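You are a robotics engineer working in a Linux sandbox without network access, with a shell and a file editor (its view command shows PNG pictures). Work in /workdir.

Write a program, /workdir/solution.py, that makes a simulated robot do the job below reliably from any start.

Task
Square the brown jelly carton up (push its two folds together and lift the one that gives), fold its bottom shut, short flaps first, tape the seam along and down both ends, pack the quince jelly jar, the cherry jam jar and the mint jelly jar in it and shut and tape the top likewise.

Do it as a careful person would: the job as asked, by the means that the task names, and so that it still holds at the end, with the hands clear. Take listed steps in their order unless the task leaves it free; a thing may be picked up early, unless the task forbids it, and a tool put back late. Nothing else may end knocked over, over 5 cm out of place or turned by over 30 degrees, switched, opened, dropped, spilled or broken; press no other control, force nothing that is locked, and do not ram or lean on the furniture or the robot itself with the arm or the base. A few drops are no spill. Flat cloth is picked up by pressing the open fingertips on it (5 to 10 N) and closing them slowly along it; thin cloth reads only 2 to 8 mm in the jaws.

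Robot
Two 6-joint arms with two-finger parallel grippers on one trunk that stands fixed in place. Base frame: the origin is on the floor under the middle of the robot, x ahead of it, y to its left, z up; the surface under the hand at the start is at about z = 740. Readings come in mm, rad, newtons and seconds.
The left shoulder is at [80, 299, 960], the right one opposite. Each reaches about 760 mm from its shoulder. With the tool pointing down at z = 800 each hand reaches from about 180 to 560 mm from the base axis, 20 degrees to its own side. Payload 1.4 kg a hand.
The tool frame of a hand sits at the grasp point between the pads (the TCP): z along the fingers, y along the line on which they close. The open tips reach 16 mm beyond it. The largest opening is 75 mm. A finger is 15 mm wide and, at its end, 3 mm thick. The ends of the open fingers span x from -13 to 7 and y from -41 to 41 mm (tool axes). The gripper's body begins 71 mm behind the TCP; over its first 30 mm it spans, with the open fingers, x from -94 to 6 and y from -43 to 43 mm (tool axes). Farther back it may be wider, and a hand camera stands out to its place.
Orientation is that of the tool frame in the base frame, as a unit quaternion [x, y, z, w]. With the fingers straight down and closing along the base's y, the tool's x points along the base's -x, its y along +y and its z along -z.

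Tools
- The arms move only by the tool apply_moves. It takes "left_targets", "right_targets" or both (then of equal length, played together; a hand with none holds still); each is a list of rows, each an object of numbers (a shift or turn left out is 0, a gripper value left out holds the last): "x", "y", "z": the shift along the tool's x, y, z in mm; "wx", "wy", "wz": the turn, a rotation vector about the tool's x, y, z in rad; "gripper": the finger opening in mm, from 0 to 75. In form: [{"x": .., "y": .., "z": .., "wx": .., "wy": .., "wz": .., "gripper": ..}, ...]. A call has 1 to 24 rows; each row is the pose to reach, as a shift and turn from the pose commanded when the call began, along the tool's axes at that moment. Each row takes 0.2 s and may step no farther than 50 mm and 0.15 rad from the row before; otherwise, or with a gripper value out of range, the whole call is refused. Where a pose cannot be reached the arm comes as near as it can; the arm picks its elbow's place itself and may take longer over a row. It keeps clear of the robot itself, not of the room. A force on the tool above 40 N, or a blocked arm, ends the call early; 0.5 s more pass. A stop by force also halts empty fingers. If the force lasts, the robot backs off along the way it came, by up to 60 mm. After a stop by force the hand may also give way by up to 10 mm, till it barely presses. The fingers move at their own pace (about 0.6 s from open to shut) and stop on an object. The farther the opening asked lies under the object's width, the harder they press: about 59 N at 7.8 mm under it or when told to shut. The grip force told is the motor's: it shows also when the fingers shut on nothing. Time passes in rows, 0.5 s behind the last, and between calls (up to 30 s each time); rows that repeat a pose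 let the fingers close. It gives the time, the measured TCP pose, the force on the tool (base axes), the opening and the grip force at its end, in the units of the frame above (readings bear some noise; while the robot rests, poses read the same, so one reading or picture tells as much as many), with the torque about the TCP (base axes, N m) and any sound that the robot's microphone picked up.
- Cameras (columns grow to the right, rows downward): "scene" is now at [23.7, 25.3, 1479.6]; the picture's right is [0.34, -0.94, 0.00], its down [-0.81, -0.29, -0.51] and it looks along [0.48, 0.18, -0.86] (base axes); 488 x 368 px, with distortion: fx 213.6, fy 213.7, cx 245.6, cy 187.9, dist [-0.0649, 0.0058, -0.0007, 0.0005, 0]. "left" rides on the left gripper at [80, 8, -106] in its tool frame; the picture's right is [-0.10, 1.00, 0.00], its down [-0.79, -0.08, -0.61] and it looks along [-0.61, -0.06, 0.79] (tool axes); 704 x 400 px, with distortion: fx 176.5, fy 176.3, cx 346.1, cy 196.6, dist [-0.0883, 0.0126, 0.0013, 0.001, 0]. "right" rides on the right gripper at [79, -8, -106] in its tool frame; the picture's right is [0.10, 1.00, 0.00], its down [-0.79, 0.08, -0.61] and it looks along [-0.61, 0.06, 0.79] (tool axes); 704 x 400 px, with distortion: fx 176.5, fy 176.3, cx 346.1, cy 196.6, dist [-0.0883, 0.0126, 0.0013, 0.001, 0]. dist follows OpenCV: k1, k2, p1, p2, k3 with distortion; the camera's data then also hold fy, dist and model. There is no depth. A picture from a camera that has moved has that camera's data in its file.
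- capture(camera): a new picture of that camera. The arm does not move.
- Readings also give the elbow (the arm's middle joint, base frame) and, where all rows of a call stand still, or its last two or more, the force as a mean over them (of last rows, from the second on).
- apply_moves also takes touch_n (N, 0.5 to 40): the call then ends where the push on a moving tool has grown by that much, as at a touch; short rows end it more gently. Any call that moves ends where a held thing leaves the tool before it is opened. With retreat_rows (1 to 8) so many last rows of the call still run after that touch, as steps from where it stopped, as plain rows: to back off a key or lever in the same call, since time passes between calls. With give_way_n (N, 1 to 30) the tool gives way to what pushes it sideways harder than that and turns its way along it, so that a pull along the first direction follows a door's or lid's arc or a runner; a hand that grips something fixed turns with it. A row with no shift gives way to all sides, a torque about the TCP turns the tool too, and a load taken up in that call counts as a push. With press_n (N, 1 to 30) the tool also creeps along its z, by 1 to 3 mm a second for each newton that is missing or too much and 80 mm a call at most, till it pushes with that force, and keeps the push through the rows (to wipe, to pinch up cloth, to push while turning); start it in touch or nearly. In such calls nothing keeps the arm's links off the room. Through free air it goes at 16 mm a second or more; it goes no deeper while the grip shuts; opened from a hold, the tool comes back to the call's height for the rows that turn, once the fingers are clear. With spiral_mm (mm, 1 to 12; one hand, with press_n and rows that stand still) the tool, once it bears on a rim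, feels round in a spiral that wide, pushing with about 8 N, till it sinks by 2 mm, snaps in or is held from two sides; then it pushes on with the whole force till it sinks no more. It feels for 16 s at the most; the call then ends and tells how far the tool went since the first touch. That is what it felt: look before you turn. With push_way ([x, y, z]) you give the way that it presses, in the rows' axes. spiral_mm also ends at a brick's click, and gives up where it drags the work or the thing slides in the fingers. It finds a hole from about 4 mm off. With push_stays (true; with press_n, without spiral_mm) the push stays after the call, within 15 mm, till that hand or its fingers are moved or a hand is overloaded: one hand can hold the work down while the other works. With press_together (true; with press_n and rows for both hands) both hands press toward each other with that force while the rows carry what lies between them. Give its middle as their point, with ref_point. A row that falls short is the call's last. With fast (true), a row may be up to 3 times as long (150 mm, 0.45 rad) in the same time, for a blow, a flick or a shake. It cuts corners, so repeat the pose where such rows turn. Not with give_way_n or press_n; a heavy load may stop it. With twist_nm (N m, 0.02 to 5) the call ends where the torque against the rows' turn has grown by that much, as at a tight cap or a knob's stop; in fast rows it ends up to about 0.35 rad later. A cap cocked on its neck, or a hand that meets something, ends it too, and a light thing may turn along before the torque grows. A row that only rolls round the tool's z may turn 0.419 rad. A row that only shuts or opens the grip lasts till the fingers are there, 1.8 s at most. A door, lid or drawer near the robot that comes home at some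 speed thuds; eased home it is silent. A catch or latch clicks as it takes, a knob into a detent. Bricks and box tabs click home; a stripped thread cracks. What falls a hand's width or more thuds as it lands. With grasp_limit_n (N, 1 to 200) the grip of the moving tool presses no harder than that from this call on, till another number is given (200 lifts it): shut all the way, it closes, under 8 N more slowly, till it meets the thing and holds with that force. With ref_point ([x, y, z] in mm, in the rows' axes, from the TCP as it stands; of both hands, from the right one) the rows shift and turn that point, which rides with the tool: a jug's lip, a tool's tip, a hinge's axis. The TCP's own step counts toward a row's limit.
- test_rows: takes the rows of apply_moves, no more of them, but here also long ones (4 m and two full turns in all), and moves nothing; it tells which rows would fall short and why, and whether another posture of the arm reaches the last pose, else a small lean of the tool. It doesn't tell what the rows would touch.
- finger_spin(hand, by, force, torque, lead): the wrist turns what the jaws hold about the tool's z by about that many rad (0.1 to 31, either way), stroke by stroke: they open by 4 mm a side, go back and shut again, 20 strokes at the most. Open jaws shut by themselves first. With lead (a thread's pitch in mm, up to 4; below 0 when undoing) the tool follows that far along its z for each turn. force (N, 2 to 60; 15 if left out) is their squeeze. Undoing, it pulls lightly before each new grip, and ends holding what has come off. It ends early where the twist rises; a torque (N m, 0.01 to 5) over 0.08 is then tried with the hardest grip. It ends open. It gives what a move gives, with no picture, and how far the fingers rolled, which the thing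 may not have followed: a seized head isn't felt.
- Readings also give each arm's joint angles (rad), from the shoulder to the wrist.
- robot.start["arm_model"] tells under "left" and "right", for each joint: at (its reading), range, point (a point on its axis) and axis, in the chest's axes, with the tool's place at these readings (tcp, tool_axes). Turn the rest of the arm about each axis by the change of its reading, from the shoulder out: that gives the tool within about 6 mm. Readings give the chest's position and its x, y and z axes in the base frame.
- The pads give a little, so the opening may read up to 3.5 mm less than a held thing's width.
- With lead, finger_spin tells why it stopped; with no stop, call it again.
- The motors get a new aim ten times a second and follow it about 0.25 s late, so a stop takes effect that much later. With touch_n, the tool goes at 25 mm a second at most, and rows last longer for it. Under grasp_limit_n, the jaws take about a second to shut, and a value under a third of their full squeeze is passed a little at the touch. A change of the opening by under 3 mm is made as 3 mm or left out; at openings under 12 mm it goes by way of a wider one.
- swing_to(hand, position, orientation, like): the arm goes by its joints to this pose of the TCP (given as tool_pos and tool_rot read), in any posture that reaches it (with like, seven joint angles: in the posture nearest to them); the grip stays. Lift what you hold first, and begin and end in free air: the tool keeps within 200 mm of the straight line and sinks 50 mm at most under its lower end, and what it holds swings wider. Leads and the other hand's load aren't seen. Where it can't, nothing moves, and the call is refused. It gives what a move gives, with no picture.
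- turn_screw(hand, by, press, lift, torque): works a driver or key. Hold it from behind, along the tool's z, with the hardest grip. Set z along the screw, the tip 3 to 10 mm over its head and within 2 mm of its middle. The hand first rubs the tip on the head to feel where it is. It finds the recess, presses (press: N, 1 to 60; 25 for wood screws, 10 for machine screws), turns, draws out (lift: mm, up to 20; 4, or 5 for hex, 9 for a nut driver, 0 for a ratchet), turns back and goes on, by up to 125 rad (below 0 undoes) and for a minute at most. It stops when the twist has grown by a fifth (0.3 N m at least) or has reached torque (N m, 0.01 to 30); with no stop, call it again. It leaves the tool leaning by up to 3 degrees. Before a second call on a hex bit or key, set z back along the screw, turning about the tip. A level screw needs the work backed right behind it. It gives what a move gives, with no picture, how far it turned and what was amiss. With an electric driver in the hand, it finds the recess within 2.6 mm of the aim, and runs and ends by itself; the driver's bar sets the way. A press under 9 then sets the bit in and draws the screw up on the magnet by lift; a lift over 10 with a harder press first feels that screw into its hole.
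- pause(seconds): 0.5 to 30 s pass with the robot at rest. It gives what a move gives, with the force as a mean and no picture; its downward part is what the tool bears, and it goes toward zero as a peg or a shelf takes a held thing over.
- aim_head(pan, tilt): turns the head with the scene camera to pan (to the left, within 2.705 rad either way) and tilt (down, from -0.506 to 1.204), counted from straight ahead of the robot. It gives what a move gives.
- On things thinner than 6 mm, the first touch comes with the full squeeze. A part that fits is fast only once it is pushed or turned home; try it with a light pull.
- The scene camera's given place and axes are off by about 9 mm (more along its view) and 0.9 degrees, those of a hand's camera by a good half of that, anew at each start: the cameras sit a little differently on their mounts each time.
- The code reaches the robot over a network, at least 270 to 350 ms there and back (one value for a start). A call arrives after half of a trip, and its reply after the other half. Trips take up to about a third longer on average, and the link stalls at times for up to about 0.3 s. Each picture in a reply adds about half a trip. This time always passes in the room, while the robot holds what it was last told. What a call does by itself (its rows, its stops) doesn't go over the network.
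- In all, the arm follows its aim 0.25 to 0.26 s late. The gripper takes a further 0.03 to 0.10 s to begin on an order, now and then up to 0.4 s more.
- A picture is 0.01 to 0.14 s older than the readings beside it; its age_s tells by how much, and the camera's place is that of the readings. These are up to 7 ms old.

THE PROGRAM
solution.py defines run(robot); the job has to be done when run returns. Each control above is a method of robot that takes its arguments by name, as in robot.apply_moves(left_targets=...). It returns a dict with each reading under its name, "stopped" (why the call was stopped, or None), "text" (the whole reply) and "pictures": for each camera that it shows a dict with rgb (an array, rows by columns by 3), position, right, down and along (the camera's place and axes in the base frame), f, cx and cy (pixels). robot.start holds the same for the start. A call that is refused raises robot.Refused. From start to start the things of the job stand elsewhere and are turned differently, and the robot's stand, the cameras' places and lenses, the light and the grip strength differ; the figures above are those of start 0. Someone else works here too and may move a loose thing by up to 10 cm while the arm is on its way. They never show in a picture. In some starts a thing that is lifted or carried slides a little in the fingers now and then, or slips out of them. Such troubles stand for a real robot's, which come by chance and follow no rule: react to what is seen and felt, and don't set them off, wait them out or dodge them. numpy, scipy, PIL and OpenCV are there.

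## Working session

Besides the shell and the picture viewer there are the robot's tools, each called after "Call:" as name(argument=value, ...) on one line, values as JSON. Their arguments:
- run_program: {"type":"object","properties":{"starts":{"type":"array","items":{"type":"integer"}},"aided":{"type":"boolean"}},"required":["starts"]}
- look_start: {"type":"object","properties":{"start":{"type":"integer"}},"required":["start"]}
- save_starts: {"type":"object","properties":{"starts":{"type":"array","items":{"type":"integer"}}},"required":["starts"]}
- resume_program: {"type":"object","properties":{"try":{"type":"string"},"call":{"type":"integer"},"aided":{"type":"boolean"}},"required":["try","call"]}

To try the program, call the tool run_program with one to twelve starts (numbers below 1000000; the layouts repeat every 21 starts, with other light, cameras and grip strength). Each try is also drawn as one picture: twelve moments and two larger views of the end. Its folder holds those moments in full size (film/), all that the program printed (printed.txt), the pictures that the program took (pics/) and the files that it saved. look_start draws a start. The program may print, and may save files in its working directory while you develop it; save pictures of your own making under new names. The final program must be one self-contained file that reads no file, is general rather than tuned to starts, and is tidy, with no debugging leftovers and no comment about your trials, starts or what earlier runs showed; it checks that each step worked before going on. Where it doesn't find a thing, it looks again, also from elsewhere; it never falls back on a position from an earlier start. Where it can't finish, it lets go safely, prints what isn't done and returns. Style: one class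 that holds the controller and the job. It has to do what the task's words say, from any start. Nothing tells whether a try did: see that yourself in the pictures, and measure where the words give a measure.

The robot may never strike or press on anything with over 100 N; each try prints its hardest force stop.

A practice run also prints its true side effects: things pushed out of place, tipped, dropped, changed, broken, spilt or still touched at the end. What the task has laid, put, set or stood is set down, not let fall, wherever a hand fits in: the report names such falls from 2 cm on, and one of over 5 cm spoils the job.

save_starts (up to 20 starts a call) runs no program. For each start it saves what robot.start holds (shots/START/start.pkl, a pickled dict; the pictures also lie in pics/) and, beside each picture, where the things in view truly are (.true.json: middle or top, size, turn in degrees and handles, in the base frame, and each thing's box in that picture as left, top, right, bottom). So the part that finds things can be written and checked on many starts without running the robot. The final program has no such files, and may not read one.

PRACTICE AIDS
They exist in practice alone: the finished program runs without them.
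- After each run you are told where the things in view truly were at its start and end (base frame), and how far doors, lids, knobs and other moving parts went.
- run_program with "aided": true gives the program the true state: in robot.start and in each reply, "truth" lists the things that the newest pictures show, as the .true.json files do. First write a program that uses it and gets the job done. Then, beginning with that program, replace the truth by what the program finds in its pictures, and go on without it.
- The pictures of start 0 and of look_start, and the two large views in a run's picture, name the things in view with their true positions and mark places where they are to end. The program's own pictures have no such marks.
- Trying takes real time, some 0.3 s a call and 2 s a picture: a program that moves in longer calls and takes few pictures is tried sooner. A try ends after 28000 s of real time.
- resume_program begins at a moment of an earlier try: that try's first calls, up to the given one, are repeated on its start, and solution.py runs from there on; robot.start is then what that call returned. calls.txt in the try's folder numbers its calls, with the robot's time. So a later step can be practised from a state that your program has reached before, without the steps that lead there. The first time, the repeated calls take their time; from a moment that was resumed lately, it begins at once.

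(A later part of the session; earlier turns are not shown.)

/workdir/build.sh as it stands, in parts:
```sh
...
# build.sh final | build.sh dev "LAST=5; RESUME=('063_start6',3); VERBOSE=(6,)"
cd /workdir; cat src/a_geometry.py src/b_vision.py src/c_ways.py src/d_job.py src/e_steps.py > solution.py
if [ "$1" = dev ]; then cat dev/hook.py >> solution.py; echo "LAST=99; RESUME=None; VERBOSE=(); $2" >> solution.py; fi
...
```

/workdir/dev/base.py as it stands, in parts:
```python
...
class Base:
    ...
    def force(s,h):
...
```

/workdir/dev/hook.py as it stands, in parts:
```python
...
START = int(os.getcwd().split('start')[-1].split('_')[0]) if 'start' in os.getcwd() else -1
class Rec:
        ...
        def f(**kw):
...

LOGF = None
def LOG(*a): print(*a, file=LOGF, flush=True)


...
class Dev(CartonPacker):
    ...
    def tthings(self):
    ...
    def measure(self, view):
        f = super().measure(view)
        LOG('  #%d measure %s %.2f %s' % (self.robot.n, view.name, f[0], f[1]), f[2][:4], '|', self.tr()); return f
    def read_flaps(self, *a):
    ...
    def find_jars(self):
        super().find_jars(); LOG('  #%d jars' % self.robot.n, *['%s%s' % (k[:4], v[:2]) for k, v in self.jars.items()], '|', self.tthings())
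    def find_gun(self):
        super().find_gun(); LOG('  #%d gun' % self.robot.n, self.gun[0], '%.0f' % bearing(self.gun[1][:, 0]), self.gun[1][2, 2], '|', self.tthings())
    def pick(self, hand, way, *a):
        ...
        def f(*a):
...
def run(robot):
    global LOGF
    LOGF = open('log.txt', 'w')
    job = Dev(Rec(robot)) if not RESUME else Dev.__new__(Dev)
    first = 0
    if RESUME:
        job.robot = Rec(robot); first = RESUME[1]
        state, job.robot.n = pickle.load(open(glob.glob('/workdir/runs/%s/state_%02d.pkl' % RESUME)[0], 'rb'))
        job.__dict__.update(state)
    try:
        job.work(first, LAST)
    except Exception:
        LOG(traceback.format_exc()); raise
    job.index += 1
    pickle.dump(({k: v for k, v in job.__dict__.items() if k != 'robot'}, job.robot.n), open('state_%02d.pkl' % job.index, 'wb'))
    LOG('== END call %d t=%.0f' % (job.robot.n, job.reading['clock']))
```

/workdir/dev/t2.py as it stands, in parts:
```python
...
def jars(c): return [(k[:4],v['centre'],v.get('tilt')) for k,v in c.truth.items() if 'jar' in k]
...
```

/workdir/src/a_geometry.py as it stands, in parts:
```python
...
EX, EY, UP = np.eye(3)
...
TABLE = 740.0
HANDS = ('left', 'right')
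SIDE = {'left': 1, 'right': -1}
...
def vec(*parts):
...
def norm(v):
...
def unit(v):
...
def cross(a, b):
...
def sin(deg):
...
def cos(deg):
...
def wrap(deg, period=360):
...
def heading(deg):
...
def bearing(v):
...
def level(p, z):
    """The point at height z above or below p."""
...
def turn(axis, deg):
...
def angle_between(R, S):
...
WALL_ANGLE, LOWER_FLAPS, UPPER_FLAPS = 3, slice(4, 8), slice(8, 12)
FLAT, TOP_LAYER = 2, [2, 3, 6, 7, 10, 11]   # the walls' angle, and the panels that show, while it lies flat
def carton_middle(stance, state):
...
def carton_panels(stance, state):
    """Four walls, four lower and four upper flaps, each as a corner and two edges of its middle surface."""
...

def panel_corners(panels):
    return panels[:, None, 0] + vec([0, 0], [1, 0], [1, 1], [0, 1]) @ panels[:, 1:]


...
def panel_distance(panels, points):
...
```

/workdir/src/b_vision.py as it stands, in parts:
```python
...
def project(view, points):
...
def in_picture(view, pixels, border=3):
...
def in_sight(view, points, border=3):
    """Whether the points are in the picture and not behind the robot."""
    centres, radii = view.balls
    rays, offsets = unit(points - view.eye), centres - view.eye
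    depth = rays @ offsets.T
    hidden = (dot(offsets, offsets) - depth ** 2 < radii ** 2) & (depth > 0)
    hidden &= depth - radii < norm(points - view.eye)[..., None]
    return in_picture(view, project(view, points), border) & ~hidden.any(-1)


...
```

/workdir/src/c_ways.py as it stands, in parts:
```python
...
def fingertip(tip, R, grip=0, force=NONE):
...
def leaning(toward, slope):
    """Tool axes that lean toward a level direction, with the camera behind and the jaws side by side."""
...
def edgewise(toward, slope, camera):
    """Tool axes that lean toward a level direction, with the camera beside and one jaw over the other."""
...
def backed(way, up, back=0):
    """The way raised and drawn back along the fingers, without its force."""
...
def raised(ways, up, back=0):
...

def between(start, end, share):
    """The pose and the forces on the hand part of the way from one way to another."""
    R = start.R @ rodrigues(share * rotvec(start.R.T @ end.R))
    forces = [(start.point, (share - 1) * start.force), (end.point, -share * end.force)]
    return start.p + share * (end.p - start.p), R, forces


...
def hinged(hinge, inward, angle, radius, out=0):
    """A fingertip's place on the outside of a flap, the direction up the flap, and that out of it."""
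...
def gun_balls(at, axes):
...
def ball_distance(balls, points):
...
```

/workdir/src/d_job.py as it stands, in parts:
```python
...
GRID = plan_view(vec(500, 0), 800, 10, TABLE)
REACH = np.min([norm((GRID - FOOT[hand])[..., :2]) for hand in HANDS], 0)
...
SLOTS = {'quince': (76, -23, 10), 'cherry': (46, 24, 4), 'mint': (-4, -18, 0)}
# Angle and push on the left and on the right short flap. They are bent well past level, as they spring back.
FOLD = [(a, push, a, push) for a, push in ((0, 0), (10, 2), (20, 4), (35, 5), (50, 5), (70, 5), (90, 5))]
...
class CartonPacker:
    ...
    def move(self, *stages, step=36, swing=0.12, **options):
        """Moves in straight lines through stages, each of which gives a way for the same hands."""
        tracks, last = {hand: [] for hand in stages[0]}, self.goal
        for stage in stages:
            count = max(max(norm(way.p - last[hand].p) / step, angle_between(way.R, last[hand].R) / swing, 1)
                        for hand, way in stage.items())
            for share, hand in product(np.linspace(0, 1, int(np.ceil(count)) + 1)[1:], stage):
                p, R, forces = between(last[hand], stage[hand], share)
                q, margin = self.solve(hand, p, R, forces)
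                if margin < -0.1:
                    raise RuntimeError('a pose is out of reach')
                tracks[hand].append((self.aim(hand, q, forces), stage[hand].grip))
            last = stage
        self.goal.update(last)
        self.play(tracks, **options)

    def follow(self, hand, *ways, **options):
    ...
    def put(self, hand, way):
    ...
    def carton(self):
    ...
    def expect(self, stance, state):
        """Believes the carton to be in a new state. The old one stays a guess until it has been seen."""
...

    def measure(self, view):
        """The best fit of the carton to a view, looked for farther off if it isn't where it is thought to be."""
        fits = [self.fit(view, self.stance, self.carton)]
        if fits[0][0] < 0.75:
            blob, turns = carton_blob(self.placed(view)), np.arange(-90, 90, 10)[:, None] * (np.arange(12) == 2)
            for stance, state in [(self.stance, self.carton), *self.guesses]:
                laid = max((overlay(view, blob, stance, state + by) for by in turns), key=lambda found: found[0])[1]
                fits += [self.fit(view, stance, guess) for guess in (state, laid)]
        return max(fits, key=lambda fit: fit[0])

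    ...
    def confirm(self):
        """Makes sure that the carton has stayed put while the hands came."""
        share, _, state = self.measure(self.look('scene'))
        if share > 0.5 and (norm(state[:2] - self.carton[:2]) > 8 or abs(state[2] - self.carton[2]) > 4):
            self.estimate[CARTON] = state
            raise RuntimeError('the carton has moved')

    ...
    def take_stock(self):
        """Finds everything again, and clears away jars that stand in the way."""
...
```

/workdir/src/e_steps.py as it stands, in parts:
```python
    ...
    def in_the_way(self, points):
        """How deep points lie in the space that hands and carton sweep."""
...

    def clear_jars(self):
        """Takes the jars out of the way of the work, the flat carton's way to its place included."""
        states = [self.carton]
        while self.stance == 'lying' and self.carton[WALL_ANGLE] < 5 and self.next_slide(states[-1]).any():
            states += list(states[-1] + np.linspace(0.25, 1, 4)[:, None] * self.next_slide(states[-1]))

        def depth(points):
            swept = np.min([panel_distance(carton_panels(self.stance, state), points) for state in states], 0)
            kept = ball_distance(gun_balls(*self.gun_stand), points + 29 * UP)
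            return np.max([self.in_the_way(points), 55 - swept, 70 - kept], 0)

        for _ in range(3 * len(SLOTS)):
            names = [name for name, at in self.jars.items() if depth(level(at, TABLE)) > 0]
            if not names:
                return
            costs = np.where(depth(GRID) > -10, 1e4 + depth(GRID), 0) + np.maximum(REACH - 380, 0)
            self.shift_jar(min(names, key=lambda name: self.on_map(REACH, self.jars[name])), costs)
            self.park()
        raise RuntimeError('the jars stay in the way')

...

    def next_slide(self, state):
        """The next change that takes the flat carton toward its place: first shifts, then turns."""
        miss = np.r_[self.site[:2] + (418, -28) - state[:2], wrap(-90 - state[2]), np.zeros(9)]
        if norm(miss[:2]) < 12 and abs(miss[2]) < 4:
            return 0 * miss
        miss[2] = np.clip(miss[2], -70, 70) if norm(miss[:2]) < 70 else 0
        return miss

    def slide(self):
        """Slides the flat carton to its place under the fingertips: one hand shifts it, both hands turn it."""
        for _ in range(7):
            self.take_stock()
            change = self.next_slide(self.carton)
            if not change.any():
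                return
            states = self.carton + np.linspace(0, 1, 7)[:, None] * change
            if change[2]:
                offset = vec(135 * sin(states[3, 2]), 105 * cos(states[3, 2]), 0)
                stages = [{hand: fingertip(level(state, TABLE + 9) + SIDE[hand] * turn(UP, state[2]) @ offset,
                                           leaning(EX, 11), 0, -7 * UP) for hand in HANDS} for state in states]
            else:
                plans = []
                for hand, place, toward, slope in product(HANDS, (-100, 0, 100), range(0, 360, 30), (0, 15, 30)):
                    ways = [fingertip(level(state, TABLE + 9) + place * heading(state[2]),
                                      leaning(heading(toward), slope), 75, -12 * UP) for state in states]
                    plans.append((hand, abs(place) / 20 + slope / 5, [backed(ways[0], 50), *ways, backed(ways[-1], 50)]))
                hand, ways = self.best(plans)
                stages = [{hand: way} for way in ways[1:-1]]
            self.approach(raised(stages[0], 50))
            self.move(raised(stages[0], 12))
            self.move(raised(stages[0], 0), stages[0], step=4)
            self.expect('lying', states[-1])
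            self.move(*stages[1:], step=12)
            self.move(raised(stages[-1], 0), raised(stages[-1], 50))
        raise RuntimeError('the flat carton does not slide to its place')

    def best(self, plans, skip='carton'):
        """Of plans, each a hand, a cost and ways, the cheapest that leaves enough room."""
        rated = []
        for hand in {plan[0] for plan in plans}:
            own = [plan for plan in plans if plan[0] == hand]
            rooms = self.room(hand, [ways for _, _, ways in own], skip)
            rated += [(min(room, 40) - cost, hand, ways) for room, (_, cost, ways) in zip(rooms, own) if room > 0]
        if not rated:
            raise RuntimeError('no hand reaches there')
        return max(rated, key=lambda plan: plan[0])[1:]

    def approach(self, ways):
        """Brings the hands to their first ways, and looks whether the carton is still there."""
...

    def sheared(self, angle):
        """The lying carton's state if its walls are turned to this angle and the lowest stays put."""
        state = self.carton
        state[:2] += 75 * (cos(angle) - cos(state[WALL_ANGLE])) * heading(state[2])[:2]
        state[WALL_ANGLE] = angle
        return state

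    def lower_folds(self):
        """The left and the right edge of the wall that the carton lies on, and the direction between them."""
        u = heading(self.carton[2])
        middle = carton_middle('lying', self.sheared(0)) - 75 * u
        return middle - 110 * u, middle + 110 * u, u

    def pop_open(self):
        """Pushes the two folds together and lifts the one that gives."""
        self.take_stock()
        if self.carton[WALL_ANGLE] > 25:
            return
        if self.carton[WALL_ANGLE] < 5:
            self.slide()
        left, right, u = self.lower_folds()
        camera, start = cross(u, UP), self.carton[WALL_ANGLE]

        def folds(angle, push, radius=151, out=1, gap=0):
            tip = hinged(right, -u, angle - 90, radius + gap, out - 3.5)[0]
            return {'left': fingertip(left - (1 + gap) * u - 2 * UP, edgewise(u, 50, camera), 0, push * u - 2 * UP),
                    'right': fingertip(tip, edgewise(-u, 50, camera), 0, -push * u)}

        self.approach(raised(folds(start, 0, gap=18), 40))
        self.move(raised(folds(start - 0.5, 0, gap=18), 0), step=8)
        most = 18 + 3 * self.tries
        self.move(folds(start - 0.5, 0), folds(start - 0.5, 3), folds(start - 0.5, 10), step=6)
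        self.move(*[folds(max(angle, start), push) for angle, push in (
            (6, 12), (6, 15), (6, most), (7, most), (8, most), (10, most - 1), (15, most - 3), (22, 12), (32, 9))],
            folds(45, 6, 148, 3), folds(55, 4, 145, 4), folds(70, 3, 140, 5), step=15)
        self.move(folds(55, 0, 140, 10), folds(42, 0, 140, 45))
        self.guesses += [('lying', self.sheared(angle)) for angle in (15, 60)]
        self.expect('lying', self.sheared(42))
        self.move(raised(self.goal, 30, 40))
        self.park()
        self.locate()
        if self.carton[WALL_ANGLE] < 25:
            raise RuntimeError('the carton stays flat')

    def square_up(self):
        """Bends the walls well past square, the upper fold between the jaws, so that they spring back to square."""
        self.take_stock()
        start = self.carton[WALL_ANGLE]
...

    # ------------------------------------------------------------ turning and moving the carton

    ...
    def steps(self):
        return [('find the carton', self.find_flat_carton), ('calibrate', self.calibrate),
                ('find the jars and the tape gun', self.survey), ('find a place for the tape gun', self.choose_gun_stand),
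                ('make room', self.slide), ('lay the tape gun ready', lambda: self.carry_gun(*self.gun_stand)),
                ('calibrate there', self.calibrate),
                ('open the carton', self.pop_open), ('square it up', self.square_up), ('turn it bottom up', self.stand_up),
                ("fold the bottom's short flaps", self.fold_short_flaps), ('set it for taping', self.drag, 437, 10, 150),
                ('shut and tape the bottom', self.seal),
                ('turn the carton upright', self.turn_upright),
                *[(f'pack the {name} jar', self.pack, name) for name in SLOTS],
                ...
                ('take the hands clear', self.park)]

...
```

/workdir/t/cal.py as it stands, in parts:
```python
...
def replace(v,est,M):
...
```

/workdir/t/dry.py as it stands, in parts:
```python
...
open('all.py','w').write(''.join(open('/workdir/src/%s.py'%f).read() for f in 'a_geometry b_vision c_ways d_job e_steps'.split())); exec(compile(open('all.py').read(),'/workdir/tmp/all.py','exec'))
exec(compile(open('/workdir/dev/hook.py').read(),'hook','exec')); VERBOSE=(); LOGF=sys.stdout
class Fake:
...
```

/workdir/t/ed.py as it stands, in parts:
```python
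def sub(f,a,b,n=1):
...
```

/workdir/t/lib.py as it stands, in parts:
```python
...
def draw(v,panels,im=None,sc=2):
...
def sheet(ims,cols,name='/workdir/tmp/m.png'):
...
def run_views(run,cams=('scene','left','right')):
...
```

```bash
cd /workdir && for s in 1 6; do awk '/== 7 open/,/== 10/' runs/065_start$s/log.txt | grep -v "jars quin\| gun \[\|280\. *-\?430\. 1000" | cut -c1-175 | head -n 48; echo; done
```

```text
== 7 open the carton call 215 t=398 cpu=15
  #216 measure scene 0.95 lying [424.3 -35.9 -91.2   2. ] | true [423.4 -34.9 748.2] -91.6 open 2 tilt 0 
  #218 measure scene 0.95 lying [424.3 -36.  -91.2   2. ] | true [423.4 -34.9 748.2] -91.6 open 2 tilt 0 
    #219 l [429. 180. 792.] lag [-1.  2.  2.] true [423.4 -35.6 747.5] -91.6 open 2 tilt 0 
    #220 r [ 420. -252.  799.] lag [-2. -2.  0.] true [423.4 -35.6 747.5] -91.6 open 2 tilt 0 
  #221 measure scene 0.95 lying [424.4 -35.9 -91.2   2. ] | true [423.4 -35.6 747.5] -91.6 open 2 tilt 0 
    #222 l [429. 180. 752.] lag [-1.  1.  1.] r [ 420. -252.  758.] lag [-1. -1.  3.] true [423.4 -35.6 747.5] -91.6 open 2 tilt 0 
    #223 l [428. 162. 752.] lag [-1. -1. -0.] r [ 420. -234.  757.] lag [-3.  6.  2.] true [423.4 -33.4 748.2] -91.6 open 2 tilt 0 
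    #224 l [428. 162. 752.] lag [-0. -1. -2.] r [ 422. -136.  884.] lag [-1.  1. 10.] true [426.1  14.5 814.5] -91.0 open 69 tilt 0 
    #225 l [428. 162. 752.] lag [-0. -0. -1.] r [ 421. -217.  814.] lag [-4.  1.  1.] true [425.3 -26.7 776.4] -90.9 open 25 tilt 0 
    #226 l [429. 193. 808.] lag [-1. -0. -3.] r [ 420. -248.  870.] lag [-1.  2. -2.] true [425.2 -28.2 773.4] -90.9 open 22 tilt 0 
  #229 measure scene 0.93 lying [427.1 -28.4 -91.   23.5] | true [425.2 -28.4 773.8] -90.9 open 22 tilt 1 
TROUBLE #229 the carton stays flat ['pop_open:1410']
  #231 measure scene 0.93 lying [427.5 -28.5 -90.9  23. ] | true [425.2 -28.4 773.8] -90.9 open 22 tilt 1 
    #232 l [431. 182. 792.] lag [-2.  1.  0.] true [425.3 -28.2 773. ] -90.8 open 22 tilt 0 
    #233 r [ 424. -238.  859.] lag [-3. -2.  3.] true [425.3 -28.2 773. ] -90.8 open 22 tilt 0 
  #234 measure scene 0.95 lying [427.5 -28.4 -91.   23. ] | true [425.3 -28.2 773. ] -90.8 open 22 tilt 0 
    #235 l [431. 182. 752.] lag [-1.  1.  2.] r [ 424. -238.  818.] lag [-0. -2.  3.] true [425.3 -28.2 773. ] -90.8 open 22 tilt 0 
    #236 l [431. 164. 752.] lag [ -7. -27.   9.] r [ 424. -222.  811.] lag [-6. 31. 19.] true [423.1 -55.  771.6] -89.5 open 20 tilt 3 
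    #237 l [431. 164. 752.] lag [-2. -8. -2.] r [ 426. -134.  884.] lag [-4.  8.  4.] true [421.2 -85.6 766.9] -86.6 open 18 tilt 0 
    #238 l [431. 164. 752.] lag [-2. -6. -2.] r [ 424. -216.  814.] lag [-0.  1.  2.] true [421.2 -85.6 766.9] -86.6 open 18 tilt 0 
    #239 l [431. 194. 808.] lag [ 0. -3. -2.] r [ 424. -246.  870.] lag [-2.  0. -2.] true [421.2 -85.6 766.9] -86.6 open 18 tilt 0 
  #242 measure scene 0.94 lying [422.7 -84.4 -86.9  20.3] | true [420.2 -84.6 772.4] -85.9 open 18 tilt 4 
TROUBLE #242 the carton stays flat ['pop_open:1410']
  #244 measure scene 0.95 lying [422.9 -84.9 -86.9  19.4] | true [420.2 -84.6 772.4] -85.9 open 18 tilt 4 
    #245 l [411. 127. 792.] lag [2. 2. 2.] true [421.2 -85.6 766.9] -86.6 open 18 tilt 0 
    #246 r [ 434. -296.  849.] lag [-3. -0.  4.] true [421.2 -85.6 766.9] -86.6 open 18 tilt 0 
  #247 measure scene 0.95 lying [423.4 -85.1 -86.9  18.9] | true [421.2 -85.6 766.9] -86.6 open 18 tilt 0 
    #248 l [411. 127. 752.] lag [1. 2. 1.] r [ 434. -296.  808.] lag [-0. -1.  4.] true [421.2 -85.6 766.9] -86.6 open 18 tilt 0 
    #249 l [412. 109. 752.] lag [-1. -0. -1.] r [ 434. -279.  802.] lag [-3.  8.  8.] true [421.4 -81.7 771.1] -86.7 open 21 tilt 0 
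    #250 l [412. 109. 752.] lag [-3. -6. -2.] r [ 429. -189.  884.] lag [-4.  4. 14.] true [417.5 -40.6 815.9] -85.8 open 73 tilt 0 
    #251 l [412. 109. 752.] lag [-1. -2. -2.] r [ 433. -270.  814.] lag [-1. -2.  3.] true [421.9 -82.5 776.6] -86.2 open 26 tilt 0 
    #252 l [411. 139. 808.] lag [-0. -2. -3.] r [ 435. -301.  870.] lag [-1.  3. -4.] true [421.9 -82.7 776.3] -86.2 open 25 tilt 0 
  #255 measure scene 0.95 lying [423.3 -82.3 -86.4  27.3] | true [421.  -81.6 780.9] -85.7 open 25 tilt 3 
== 8 square it up call 255 t=475 cpu=19
  #255 measure scene 0.96 lying [423.7 -82.7 -86.3  26.4] | true [421.  -81.6 780.9] -85.7 open 25 tilt 3 
    #256 l [410. 133. 787.] lag [1. 1. 2.] true [421.9 -82.7 776.3] -86.2 open 25 tilt 0 
  LIMIT -0.04 right 3 [ 438.5 -288.9  827.2]
    #257 r [ 437. -290.  822.] lag [ 6. -4. -5.] true [421.9 -82.7 776.3] -86.2 open 25 tilt 0 
  #258 measure scene 0.94 lying [423.6 -82.6 -86.3  26.2] | true [421.9 -82.7 776.3] -86.2 open 25 tilt 0 
    #259 l [411. 112. 752.] lag [1. 0. 3.] r [ 434. -237.  809.] lag [-3. -2. -2.] true [421.9 -80.8 775.6] -86.3 open 25 tilt 0 
    #260 r [424. -91. 897.] lag [ 37. -55.  39.] true [441.9 -20.4 841.4] -80.4 open 37 tilt 19 
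    #261 l [399. 303. 827.] lag [-1. -3. -3.] true [410.3  58.6 823.1] -79.5 open 8 tilt 23 fb=-1
    #262 r [419.  -6. 842.] lag [ 8. 35. 32.] true [406.6 178.2 809.6] -79.7 open 2 tilt 20 
   !! #263 apply_moves stopped in row 7 (right hand): the held thing left the tool; the commanded pose is now the measured one ['stopped in row 7 (right hand): the held thing 
TROUBLE #263 stopped in row 7 (right hand): the held thing left the tool; the commanded pose is now the measured one ['square_up:1436', 'follow:848', 'move:845', 'play:1846', 
    #264 l [399. 300. 824.] lag [-0. -0. -0.] r [ 430. -133.  892.] lag [-0. -0.  0.] true [409.6  45.8 750. ] -81.9 open 4 tilt 1 
  #269 measure scene 0.96 lying [412.   45.5 -82.    5.9] | true [409.4  45.7 740. ] -82.1 open 4 tilt 6 

== 7 open the carton call 268 t=487 cpu=19
  #269 measure scene 0.96 lying [426.9 -32.  -92.1   2. ] | true [428.6 -28.5 748.2] -92.1 open 2 tilt 0 
  #271 measure scene 0.96 lying [426.8 -32.  -92.1   2. ] | true [428.6 -28.5 748.2] -92.1 open 2 tilt 0 
    #272 l [435. 184. 792.] lag [1. 2. 2.] true [428.4 -28.8 747.5] -92.0 open 2 tilt 0 
    #273 r [ 419. -248.  799.] lag [-1. -2.  1.] true [428.4 -28.8 747.5] -92.0 open 2 tilt 0 
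  #274 measure scene 0.95 lying [426.7 -32.1 -92.    2. ] | true [428.4 -28.8 747.5] -92.0 open 2 tilt 0 
    #275 l [435. 184. 752.] lag [1. 1. 3.] r [ 419. -248.  758.] lag [-1. -2.  1.] true [428.4 -28.8 747.5] -92.0 open 2 tilt 0 
    #276 l [434. 166. 752.] lag [ 0. -2.  1.] r [ 420. -230.  757.] lag [-5.  6.  1.] true [427.  -28.  750.2] -92.5 open 2 tilt 1 
    #277 l [434. 166. 752.] lag [-3. -8. -0.] r [ 423. -132.  884.] lag [-2.  4.  6.] true [418.6  -4.6 847.2] -92.7 open 2 tilt 33 
    #278 l [434. 166. 752.] lag [-4. -6.  1.] r [ 420. -213.  814.] lag [-1. -2. -0.] true [419.  -29.9 785.3] -92.1 open 2 tilt 12 
    #279 l [435. 197. 808.] lag [-1. -1. -0.] r [ 419. -244.  870.] lag [-3.  1. -1.] true [417.3 -33.4 747.5] -92.6 open 2 tilt 0 
  #282 measure scene 0.96 lying [414.  -35.9 -92.8   4.2] | true [417.4 -32.9 748.2] -92.7 open 2 tilt 0 
TROUBLE #282 the carton stays flat ['pop_open:1410']
  #284 measure scene 0.97 lying [415.7 -36.6 -92.6   2. ] | true [417.4 -32.9 748.2] -92.7 open 2 tilt 0 
  #284 measure scene 0.97 lying [415.7 -36.6 -92.6   2. ] | true [417.4 -32.9 748.2] -92.7 open 2 tilt 0 
    #285 l [426. 179. 792.] lag [4. 2. 5.] true [417.3 -33.4 747.5] -92.6 open 2 tilt 0 
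    #286 r [ 406. -253.  799.] lag [-3. -1.  2.] true [417.3 -33.4 747.5] -92.6 open 2 tilt 0 
  #287 measure scene 0.97 lying [415.7 -36.7 -92.6   2. ] | true [417.3 -33.4 747.5] -92.6 open 2 tilt 0 
    #288 l [426. 179. 752.] lag [0. 2. 4.] r [ 406. -253.  758.] lag [-2. -0.  2.] true [417.3 -33.4 747.5] -92.6 open 2 tilt 0 
    #289 l [425. 161. 752.] lag [ 0. -0.  1.] r [ 407. -235.  757.] lag [-3.  5.  3.] true [417.5 -31.  747.5] -92.4 open 2 tilt 0 
    #290 l [425. 161. 752.] lag [-0. -1.  0.] r [ 411. -136.  884.] lag [-1.  2. 11.] true [420.5  16.7 815.1] -92.0 open 70 tilt 0 
    #291 l [425. 161. 752.] lag [-1.  0. -0.] r [ 407. -218.  814.] lag [-4. -1.  4.] true [419.2 -25.1 776.9] -92.1 open 25 tilt 1 
    #292 l [426. 192. 808.] lag [-1. -1. -2.] r [ 406. -248.  870.] lag [ 0.  1. -2.] true [419.2 -26.4 774.1] -92.1 open 23 tilt 0 
  #295 measure scene 0.92 lying [419.4 -30.1 -92.4  23.1] | true [419.4 -26.3 774.6] -92.1 open 23 tilt 1 
TROUBLE #295 the carton stays flat ['pop_open:1410']
  #297 measure scene 0.93 lying [419.8 -30.3 -92.4  22.3] | true [419.4 -26.3 774.6] -92.1 open 23 tilt 1 
    #298 l [429. 180. 792.] lag [-0.  1.  5.] true [419.2 -26.4 773.6] -92.1 open 23 tilt 0 
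    #299 r [ 411. -240.  857.] lag [-1. -3. -1.] true [419.2 -26.4 773.6] -92.1 open 23 tilt 0 
  #300 measure scene 0.93 lying [420.1 -30.5 -92.4  21.9] | true [419.2 -26.4 773.6] -92.1 open 23 tilt 0 
    #301 l [429. 180. 752.] lag [-1.  0.  3.] r [ 411. -240.  816.] lag [ 1. -2.  3.] true [419.2 -26.4 773.6] -92.1 open 23 tilt 0 
    #302 l [428. 162. 752.] lag [ 1. -1.  2.] r [ 412. -224.  809.] lag [-0. 11. 15.] true [418.9 -21.9 779.9] -92.1 open 28 tilt 0 
    #303 l [428. 162. 752.] lag [ -6. -11.   0.] r [ 415. -136.  884.] lag [-2.  5.  1.] true [411.4  -1.9 838.7] -91.4 open 42 tilt 16 fb=1
    #304 l [428. 162. 752.] lag [-5. -6.  0.] r [ 412. -217.  814.] lag [1. 1. 2.] true [410.2 -30.2 781.5] -91.4 open 30 tilt 0 fb=1
    #305 l [429. 193. 808.] lag [-0. -3. -1.] r [ 411. -248.  870.] lag [-1.  1. -2.] true [409.3 -34.4 773.1] -91.7 open 22 tilt 0 fb=1
  #308 measure scene 0.94 lying [409.2 -37.7 -92.1  22.9] | true [409.4 -34.4 773.9] -91.8 open 22 tilt 1 
TROUBLE #308 the carton stays flat ['pop_open:1410']
  #310 measure scene 0.94 lying [409.7 -38.1 -92.   22. ] | true [409.4 -34.4 773.9] -91.8 open 22 tilt 1 
    #311 l [417. 173. 792.] lag [2. 2. 1.] true [409.3 -34.4 773.1] -91.7 open 22 tilt 0 fb=1
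    #312 r [ 402. -248.  857.] lag [-1. -3.  1.] true [409.3 -34.4 773.1] -91.7 open 22 tilt 0 fb=1
  #313 measure scene 0.96 lying [409.7 -38.2 -92.   21.7] | true [409.3 -34.4 773.1] -91.7 open 22 tilt 0 fb=1
    #314 l [417. 173. 752.] lag [-1.  2.  2.] r [ 402. -248.  815.] lag [-0. -1.  2.] true [409.3 -34.4 773.1] -91.7 open 22 tilt 0 fb=1
   !! #315 apply_moves stopped in row 5 (left hand): the force on the tool passed its limit at 40 N (the readings are from after the stop); the commanded pose is now the measu
TROUBLE #315 stopped in row 5 (left hand): the force on the tool passed its limit at 40 N (the readings are from after the stop); the commanded pose is now the measured one ['
    #316 l [418. 163. 753.] lag [-0. -1. -0.] r [ 403. -231.  811.] lag [-1.  1. -0.] true [409.2 -28.6 773. ] -91.9 open 22 tilt 0 fb=1
    #317 l [419. 201. 795.] lag [-2. -4. -3.] true [409.2 -34.2 772.6] -91.9 open 22 tilt 0 fb=1
    #318 r [ 401. -269.  853.] lag [-2.  3. -4.] true [409.1 -30.1 773. ] -92.0 open 23 tilt 0 fb=1
== END call 322 t=587
```

```bash
cd /workdir && cat runs/065_start14/log.txt | grep -v "jars quin\| gun \[" | cut -c1-175 | head -n 40; python3 v.py 065_start14 2 1.4 '00[5-9]_scene' '07[0-9]_scene' '08[0-9]_scene'; ls runs/065_start14/pics | grep scene.png | tr '\n' ' '
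```

```text
== 0 find the carton call 0 t=0 cpu=1
  #6 measure scene 0.48 lying [ 360.2   18.3 -180.5    2. ] | true [335.5   6.5 746.5] -179.3 open 90 tilt 3 
  #6 measure scene 0.48 lying [ 360.2   18.3 -180.5    2. ] | true [335.5   6.5 746.5] -179.3 open 90 tilt 3 
  #8 measure left 0.80 lying [ 350.2    7.  -177.8    2. ] | true [319.7   3.  743.3] -35.9 open 90 tilt 47 
== 1 calibrate call 8 t=10 cpu=1
  #8 measure scene 0.48 lying [ 360.2   18.4 -180.5    2. ] | true [319.7   3.  743.3] -215.9 open 90 tilt 47 
  #8 measure scene 0.48 lying [ 360.2   18.4 -180.5    2. ] | true [319.7   3.  743.3] -215.9 open 90 tilt 47 
  #8 measure left 0.81 lying [ 350.2    6.9 -177.8    2. ] | true [319.7   3.  743.3] -215.9 open 90 tilt 47 
  #33 measure scene 0.48 lying [ 360.3   18.5 -180.5    2. ] | true [340.4  12.4 711.3] -195.9 open 90 tilt 39 
  #35 measure scene 0.48 lying [ 360.    18.9 -180.7    2. ] | true [340.4  12.4 711.3] -195.9 open 90 tilt 39 
  #35 measure scene 0.48 lying [ 360.    18.9 -180.7    2. ] | true [340.4  12.4 711.3] -195.9 open 90 tilt 39 
  #37 measure left 0.81 lying [ 337.8   13.7 -179.2    2. ] | true [324.9  15.9 721.4] -199.3 open 90 tilt 38 
  #63 measure scene 0.47 lying [ 360.1   18.8 -180.6    2. ] | true [324.9  15.9 721.4] -199.3 open 90 tilt 38 
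== 2 find the jars and the tape gun call 64 t=118 cpu=5
  site [0. 0. 0.]
== 3 find a place for the tape gun call 74 t=129 cpu=6
== 4 make room call 74 t=129 cpu=6
  #74 measure scene 0.48 lying [ 360.2   18.4 -180.5    2. ] | true [335.5   6.3 746.3] -157.0 open 90 tilt 46 
  #74 measure scene 0.48 lying [ 360.2   18.4 -180.5    2. ] | true [335.5   6.3 746.3] -157.0 open 90 tilt 46 
  #76 measure left 0.82 lying [ 336.3   13.5 -179.2    2. ] | true [332.7   7.7 755.9] -173.7 open 90 tilt 35 
  #79 pick left [382.8 249.8 785. ] z [0.0, -0.0, -1.0] | quin[594 201 776] cher[392 242 776] mint[ 393 -243  776] blue[ 539 -406  769]y10
    width 53.3
  #85 release left [240. 260. 785.] width 53.3
  #93 pick right [ 386.8 -254.4  785. ] z [0.0, 0.0, -1.0] | quin[594 201 776] cher[251 254 776] mint[ 393 -243  776] blue[ 539 -406  769]y10
    width 53.3
  #99 release right [ 240. -260.  785.] width 53.3
  #106 measure scene 0.59 lying [ 360.3   21.7 -180.5    2. ] | true [335.3   6.5 747. ] -179.4 open 2 tilt 0 
TROUBLE #106 the carton has moved ['slide:1343', 'approach:1366', 'confirm:1094']
  #109 measure scene 0.48 lying [ 360.1   18.8 -180.7    2. ] | true [335.5   6.4 746.3] -179.5 open 90 tilt 42 
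  #109 measure scene 0.48 lying [ 360.1   18.8 -180.7    2. ] | true [335.5   6.4 746.3] -179.5 open 90 tilt 42 
  #111 measure left 0.82 lying [ 337.9   13.7 -179.1    2. ] | true [335.5   6.4 746.3] -179.5 open 90 tilt 42 
  #113 measure scene 0.62 lying [ 360.3   21.  -180.5    2. ] | true [335.3   6.5 747. ] -179.4 open 2 tilt 0 
TROUBLE #113 the carton has moved ['slide:1343', 'approach:1366', 'confirm:1094']
  #116 measure scene 0.47 lying [ 360.2   18.6 -180.6    2. ] | true [335.5   6.4 746.3] -179.5 open 90 tilt 42 
  #116 measure scene 0.47 lying [ 360.2   18.6 -180.6    2. ] | true [335.5   6.4 746.3] -179.5 open 90 tilt 42 
  #118 measure left 0.82 lying [ 337.9   13.7 -179.1    2. ] | true [335.5   6.4 746.3] -179.5 open 90 tilt 42 
  #120 measure scene 0.58 lying [ 360.3   18.7 -180.6    2. ] | true [335.3   6.5 747. ] -179.4 open 2 tilt 0 
TROUBLE #120 the carton has moved ['slide:1343', 'approach:1366', 'confirm:1094']
  #123 measure scene 0.48 lying [ 360.2   18.8 -180.6    2. ] | true [335.5   6.4 746.3] -179.5 open 90 tilt 42 
  #123 measure scene 0.48 lying [ 360.2   18.8 -180.6    2. ] | true [335.5   6.4 746.3] -179.5 open 90 tilt 42 
/workdir/runs/065_start14 3 (1030, 1366, 3)
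000_scene.png 007_scene.png 043_scene.png 045_scene.png 081_scene.png 083_scene.png 093_scene.png 131_scene.png 134_scene.png 138_scene.png 141_scene.png 145_scene.png 148_scene.png 152_scene.png 
```

```bash
cd /workdir && cat > t/f14.py <<'E'
exec(open('/workdir/t/lib.py').read())
ims=[]
for run,v,tr in run_views('065_start14',('scene',)):
    for st in ([335.5,6.4,-179.4],[360.2,18.4,-180.5]):
        state=np.r_[st,FLAT,np.zeros(8)]
        ims.append(draw(v,carton_panels('lying',state),sc=3)[300:950,400:1100])
    break
sheet(ims,2)
E
python3 t/f14.py
```

```text
(no output)
```

View /workdir/tmp/m.png

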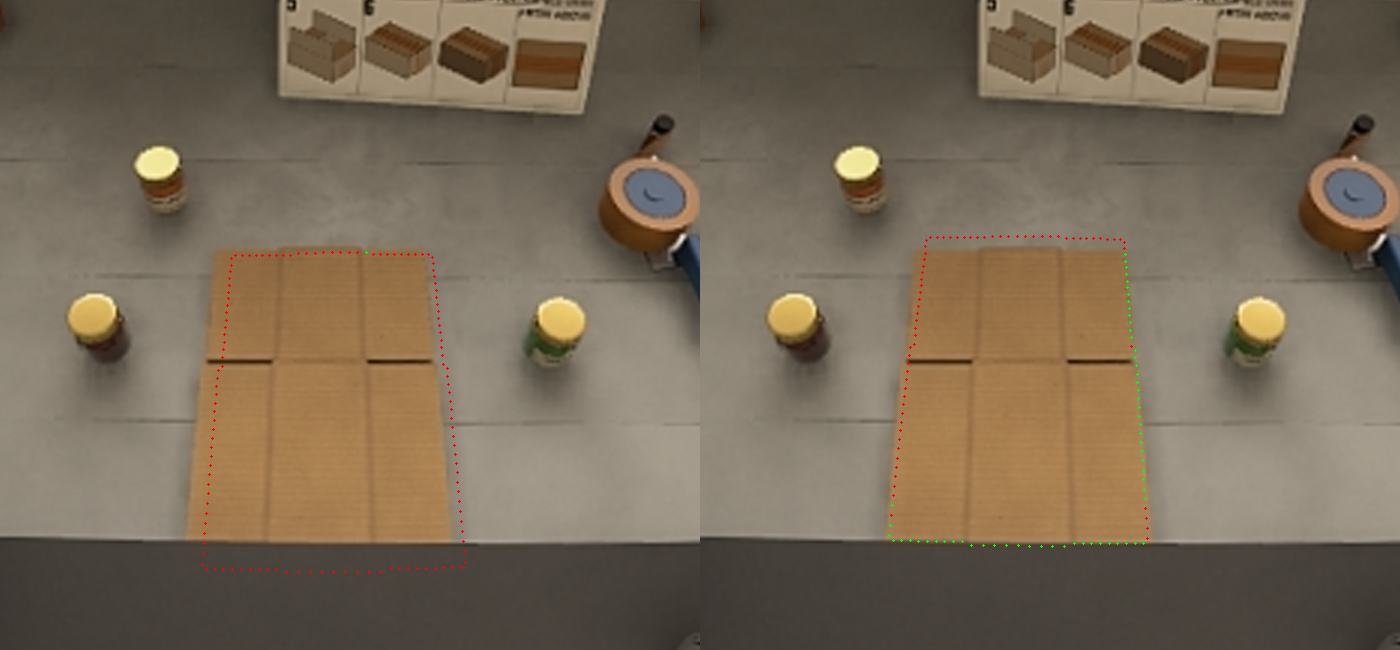

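```bash
cd /workdir && cat > t/e1.py <<'E'
exec(open('/workdir/t/ed.py').read())
sub('b_vision.py','''    """Whether the points are in the picture and not behind the robot."""''','''    """Whether the points are in the picture and not behind the robot's arms or stand."""''')
sub('b_vision.py','''    return in_picture(view, project(view, points), border) & ~hidden.any(-1)''',
'''    share = np.clip((900 - points[..., 2]) / np.maximum(view.eye[2] - points[..., 2], 1), 0, 1)
    clear = points[..., 0] + share * (view.eye[0] - points[..., 0]) > 160
    return in_picture(view, project(view, points), border) & clear & ~hidden.any(-1)''')
sub('d_job.py','''            count = max(max(norm(way.p - last[hand].p) / step, angle_between(way.R, last[hand].R) / swing, 1)
                        for hand, way in stage.items())''',
'''            count = max(max(norm(way.p - last[hand].p) / step, angle_between(way.R, last[hand].R) / swing,
                            (norm(way.force) - norm(last[hand].force)) / 2.5, 1) for hand, way in stage.items())''')
sub('d_job.py','if share > 0.5 and (norm(state','if share > 0.65 and (norm(state')
between('e_steps.py','    def clear_jars(self):','        for _ in range(3 * len(SLOTS)):','''    def clear_jars(self):
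        """Takes the jars out of the way of the work, the lying carton's way to its place included."""
        states = [self.carton]
        if self.stance == 'lying' and self.carton[WALL_ANGLE] < SQUARE:
            while self.carton[WALL_ANGLE] < AJAR and self.next_slide(states[-1]).any():
                states += list(states[-1] + np.linspace(0.25, 1, 4)[:, None] * self.next_slide(states[-1]))
            states.append(sheared(states[-1], 150))

        def depth(points):
            swept = np.min([panel_distance(carton_panels(self.stance, state), points + 30 * UP) for state in states], 0)
            kept = ball_distance(gun_balls(*self.gun_stand), points + 29 * UP)
            return np.max([self.in_the_way(points), 55 - swept, 70 - kept], 0)

''')
sub('e_steps.py','''            costs = np.where(depth(GRID) > -10, 1e4 + depth(GRID), 0) + np.maximum(REACH - 380, 0)''',
'''            costs = np.interp(depth(GRID), [-45, -12, -8, 500], [0, 70, 1e4, 1.05e4]) + np.maximum(REACH - 380, 0)''')
between('e_steps.py','    def next_slide(self, state):','    def best(self','''    def next_slide(self, state):
        """The next change that takes the flat carton toward its place: first shifts, then turns."""
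        miss = np.r_[self.site[:2] + (420, -22) - sheared(state, FLAT)[:2], wrap(-90 - state[2]), np.zeros(9)]
        if norm(miss[:2]) < 18 and abs(miss[2]) < 5:
            return 0 * miss
        miss[2] = np.clip(miss[2], -70, 70) if norm(miss[:2]) < 70 else 0
        return miss

    def slide(self):
        """Slides the flat carton to its place under the fingertips: one hand shifts it, both hands turn it."""
        for _ in range(7):
            self.take_stock()
            change = self.next_slide(self.carton)
            if not change.any():
                return
            states = sheared(self.carton, FLAT) + np.linspace(0, 1, 7)[:, None] * change
            above = 45 + 150 * sin(self.carton[WALL_ANGLE])
            if change[2]:
                offset = vec(135 * sin(states[3, 2]), 105 * cos(states[3, 2]), 0)
                paths = {hand: [fingertip(level(state, TABLE + 9) + SIDE[hand] * turn(UP, state[2]) @ offset,
                                          leaning(EX, 11), 0, -7 * UP) for state in states] for hand in HANDS}
            else:
                plans = []
                for hand, place, toward, slope in product(HANDS, (-100, 0, 100), range(0, 360, 30), (0, 15, 30)):
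                    ways = [fingertip(level(state, TABLE + 9) + place * heading(state[2]),
                                      leaning(heading(toward), slope), 75, -12 * UP) for state in states]
                    plans.append((hand, abs(place) / 20 + slope / 5, [backed(ways[0], above), *ways, backed(ways[-1], above)]))
                hand, ways = self.best(plans)
                paths = {hand: ways[1:-1]}
            first = {hand: ways[0] for hand, ways in paths.items()}
            self.approach(raised(first, above))
            self.move(raised(first, 12), step=15)
            self.move(raised(first, 0), first, step=4)
            self.expect('lying', self.carton + change)
            self.move(*[{hand: dragging(*ways[k:k + 2]) for hand, ways in paths.items()} for k in range(6)], step=12)
            last = {hand: ways[-1] for hand, ways in paths.items()}
            self.move(last, raised(last, 0), raised(last, above))
        raise RuntimeError('the flat carton does not slide to its place')

''')
between('e_steps.py','    def sheared(self, angle):','    # ------------------------------------------------------------ turning and moving','''    def lower_folds(self):
        """The left and the right edge of the wall that the carton lies on, and the direction between them."""
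        u = heading(self.carton[2])
        middle = carton_middle('lying', sheared(self.carton, 0)) - 75 * u
        return middle - 110 * u, middle + 110 * u, u

    def expect_angle(self, angle, *others):
        """Takes the hands off the lying carton, and measures how far open it has stayed."""
        self.guesses += [('lying', sheared(self.carton, other)) for other in others]
        self.expect('lying', sheared(self.carton, angle))
        self.take_stock()
        return self.carton[WALL_ANGLE]

    def pop_open(self):
        """Pushes the two folds together and lifts the one that gives."""
        left, right, u = self.lower_folds()
        camera, start = cross(u, UP), self.carton[WALL_ANGLE]

        def folds(angle, push=0, radius=151, out=1, gap=0):
            tip = hinged(right, -u, angle - 90, radius + gap, out - 3.5)[0]
            return {'left': fingertip(left - (1 + gap) * u - 2 * UP, edgewise(u, 50, camera), 0, push * u - 3 * UP),
                    'right': fingertip(tip, edgewise(-u, 50, camera), 0, -push * u)}

        self.approach(raised(folds(start, gap=18), 40))
        self.move(raised(folds(start - 0.5, gap=18), 0), folds(start - 0.5, gap=10), step=8)
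        self.move(*[folds(start - 0.5, push) for push in (0, 1, 2, 3, 4, 5)], step=4)
        rows = POP if start < 8 else [row for row in POP if row[0] > start + 5 and row[1] < 10]
        self.move(*[folds(*row) for row in rows], step=15)
        self.move(folds(65, 0, 140, 10), folds(50, 0, 140, 25), folds(42, 0, 140, 50), step=20)
        self.move(raised(self.goal, 30, 40))
        if self.expect_angle(42, 20, 60) < AJAR:
            raise RuntimeError('the carton stays flat')

    def bend_over(self):
        """Bends the walls well past square, the upper fold between the jaws, so that they spring back to square."""
        left, right, u = self.lower_folds()
        camera, start = cross(u, UP), self.carton[WALL_ANGLE]

        def fork(angle, down=0, over=0, out=0):
            _, along, outward = hinged(right, -u, angle - 90, 0)
            tip = right + 150 * along + (3 / sin(angle / 2) - 12 / np.tan(np.radians(angle / 2)) + out) * unit(along + u)
            return fingertip(tip, edgewise(-u, min(62, 90 - angle / 2), camera), 24, -down * along - over * outward)

        def stop(back, up, slope=58):
            return fingertip(left - back * u + up * UP, edgewise(u, slope, camera))

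        self.approach({'left': stop(25, 35), 'right': fork(start, out=55)})
        self.move({'left': stop(14, 0), 'right': fork(start, out=20)}, {'left': stop(4, 0), 'right': fork(start)}, step=10)
        self.follow('right', *[fork(a, np.interp(a, [35, 70], [1, 4]), min(3, 1 + (a - start) / 20))
                               for a in np.linspace(start, 106, 9)])
        self.follow('left', stop(105, 25), stop(200, 70, 35))
        most = min(150 + 3 * self.tries, 156)
        self.follow('right', *[fork(a, np.interp(a, [114, 146], [3.5, 2.5]), np.interp(a, [114, 146], [3.5, 7]))
                               for a in np.linspace(114, most, 7)], step=15)
        self.follow('right', *[fork(a, 2, (a - 90) / 20) for a in (130, 120, 110, 100, 90)], fork(88), fork(86, out=50))
        if self.expect_angle(86, 60, 75) < SQUARE:
            raise RuntimeError('the carton springs back')

    def square_up(self):
        self.take_stock()
        if self.carton[WALL_ANGLE] < AJAR:
            self.slide()
            self.pop_open()
        if self.carton[WALL_ANGLE] < SQUARE:
            self.bend_over()

''')
sub('e_steps.py','''                ('open the carton', self.pop_open), ('square it up', self.square_up), ('turn it bottom up', self.stand_up),''',
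'''                ('square the carton up', self.square_up), ('turn it bottom up', self.stand_up),''')
sub('a_geometry.py','''def panel_corners(panels):''','''def sheared(state, angle):
    """A lying carton's state if its walls are turned to this angle and the lowest stays put."""
    shift = 75 * (cos(angle) - cos(state[WALL_ANGLE])) * heading(state[2])
    return np.r_[state[:3] + shift, angle, state[4:]]


def panel_corners(panels):''')
sub('c_ways.py','''def between(start''','''def dragging(start, end):
    """The end of a stroke that presses down, with the pull that friction calls for."""
    return end._replace(force=end.force - 0.35 * end.force[2] * unit(end.p - start.p))


def between(start''')
sub('d_job.py','''# Angle and push on the left''','''AJAR, SQUARE = 33, 78       # the walls' angle from which the jaws fit round a fold, and from which it counts as square
# The walls' angle, the push on the two folds, and the lifting fingertip's place up its wall and off it.
POP = [(6, 10, 151, 1), (6, 23, 151, 1), (7, 23, 151, 1), (8, 23, 151, 1), (10, 22, 151, 1), (15, 17, 151, 1),
       (22, 12, 151, 1), (32, 9, 151, 1), (45, 6, 148, 3), (55, 4, 145, 4), (70, 3, 140, 5), (80, 3, 139, 5), (90, 3, 138, 5)]
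# Angle and push on the left''')
s=open('/workdir/dev/hook.py').read()
s=s.replace("glob.glob('/workdir/runs/%s/state_%02d.pkl' % RESUME)[0]","glob.glob('/workdir/runs/%s*start%d/state_%02d.pkl' % (RESUME[0], START, RESUME[1]))[0]")
s=s.replace("first = RESUME[1]","first = RESUME[-1]")
s=s.replace("LOG('  #%d gun' % self.robot.n, self.gun[0], '%.0f' % bearing(self.gun[1][:, 0]), self.gun[1][2, 2], '|', self.tthings())","self.once('gun %s %.0f %.0f | %s' % (self.gun[0].round(-0), bearing(self.gun[1][:, 0]), self.gun[1][2, 2], self.tthings().split('] ')[-1]), 'g', self.gun[0])")
s=s.replace("LOG('  #%d jars' % self.robot.n, *['%s%s' % (k[:4], v[:2]) for k, v in self.jars.items()], '|', self.tthings())","self.once('jars ' + ' '.join('%s%s' % (k[:4], v[:2]) for k, v in self.jars.items()) + ' | ' + self.tthings(), 'j', np.ravel(list(self.jars.values())))")
s=s.replace("    def measure(self, view):","""    def once(self, text, key, value):
        old = SEEN.get(key); SEEN[key] = value
        if old is None or len(old) != len(value) or len(value) and np.abs(old - value).max() > 3: LOG('  #%d' % self.robot.n, text)
    def measure(self, view):""")
s=s.replace("LOGF = None\n","LOGF = None; SEEN = {}\n")
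s=s.replace("""        LOG('  #%d measure %s %.2f %s' % (self.robot.n, view.name, f[0], f[1]), f[2][:4], '|', self.tr()); return f""","""        self.once('measure %s %.2f %s %s | %s' % (view.name, f[0], f[1], f[2][:4], self.tr()), 'm', np.r_[f[2][:4], 25 * f[0]]); return f""")
open('/workdir/dev/hook.py','w').write(s)
E
python3 t/e1.py && ./build.sh dev "LAST=9; VERBOSE=(7,8); RESUME=('065',7)" && sed -n 1,200p t/dry.py | head -50; ls runs | tail -8
```

```text
1905 solution.py
import os,sys,pickle,json
os.chdir('/workdir/tmp')
open('all.py','w').write(''.join(open('/workdir/src/%s.py'%f).read() for f in 'a_geometry b_vision c_ways d_job e_steps'.split())); exec(compile(open('all.py').read(),'/workdir/tmp/all.py','exec'))
exec(compile(open('/workdir/dev/hook.py').read(),'hook','exec')); VERBOSE=(); LOGF=sys.stdout
class Fake:
    Refused=ValueError
    def __init__(s,k):
        s.start=pickle.load(open('/workdir/shots/%d/start.pkl'%min(k,19),'rb')); s.r={k:v for k,v in s.start.items() if k!='pictures'}; s.r['text']=''; s.r['stopped']=None; s.n=0; s.truth=[]
    def apply_moves(s,**kw):
        s.n+=1; s.r=dict(s.r); J=s.job
        for h in HANDS:
            rows=kw.get(h+'_targets')
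            if not rows: continue
            a=np.array([[0]*6]+[[r[k] for k in('x','y','z','wx','wy','wz')] for r in rows]); R=rodrigues(a[:,3:])
            assert norm(np.diff(a[:,:3],axis=0)).max()<50 and angle_between(R[1:],R[:-1]).max()<.15
            q=J.command[h].copy()
            for _ in range(3): q=J.command[h]+torques(h,q,J.loads(h)+[(J.goal[h].point,-J.goal[h].force)])/STIFFNESS
            s.r[h+'_joint angles']=np.insert(q,2,0)
            for r in rows:
                if 'gripper' in r: s.r[h+'_grip_width']=max(r['gripper'],{35:52,200:22}.get(kw.get('grasp_limit_n'),0) if J.picking else 0)
        s.r['clock']+=0.2*len(a)+0.7; return s.r
    def pause(s,seconds): return s.r
    def swing_to(s,**k): return s.r
    def aim_head(s,**k): return s.r
LOW=np.full(GRID.shape[:2]+(30,),2000.)
class Dry(Dev):
    picking=False; record=True
    def look(s,name): return SimpleNamespace(name=name)
    def locate(s): s.guesses=[]
    def confirm(s): pass
    def find_jars(s): pass
    def find_gun(s): pass
    def read_flaps(s,flaps,a,b): return np.full(len(flaps),90)
    def pick(s,hand,way,*a):
        s.picking=True; Dev.pick(s,hand,way,*a); s.picking=False
    def note(s,hand,q):
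        c,r=s.balls(hand,q,s.opening(hand))
        if s.index in RECORD:
            for p,rr in zip(c,r):
                if p[2]-rr<840:
                    dd=np.maximum(norm((GRID-p)[...,:2])-27,0); LOW[...,s.index]=np.minimum(LOW[...,s.index],np.where(dd<rr,p[2]-np.sqrt(np.maximum(rr*rr-dd*dd,0)),2000))
        if s.index in RECORD:
            g=(ball_distance(s.things(),c)-r).min()
            if g<s.near[0]: s.near=(g,hand,chain(hand,q)[0])
    def aim(s,hand,q,forces=()):
        s.note(hand,q); return Dev.aim(s,hand,q,forces)
    def attempt(s,step,*a):
        s.near=(99,); s.index+=1; name=CartonPacker.steps(s)[s.index][0]; t=s.reading['clock']; c=time.process_time()
        if step.__name__ in('find_flat_carton','calibrate','survey'): s.park(); return
        r=CartonPacker.attempt(s,s.logged(step),*a)
063_start6
064_start0
064_start11
064_start6
065_start0
065_start1
065_start14
065_start6
```

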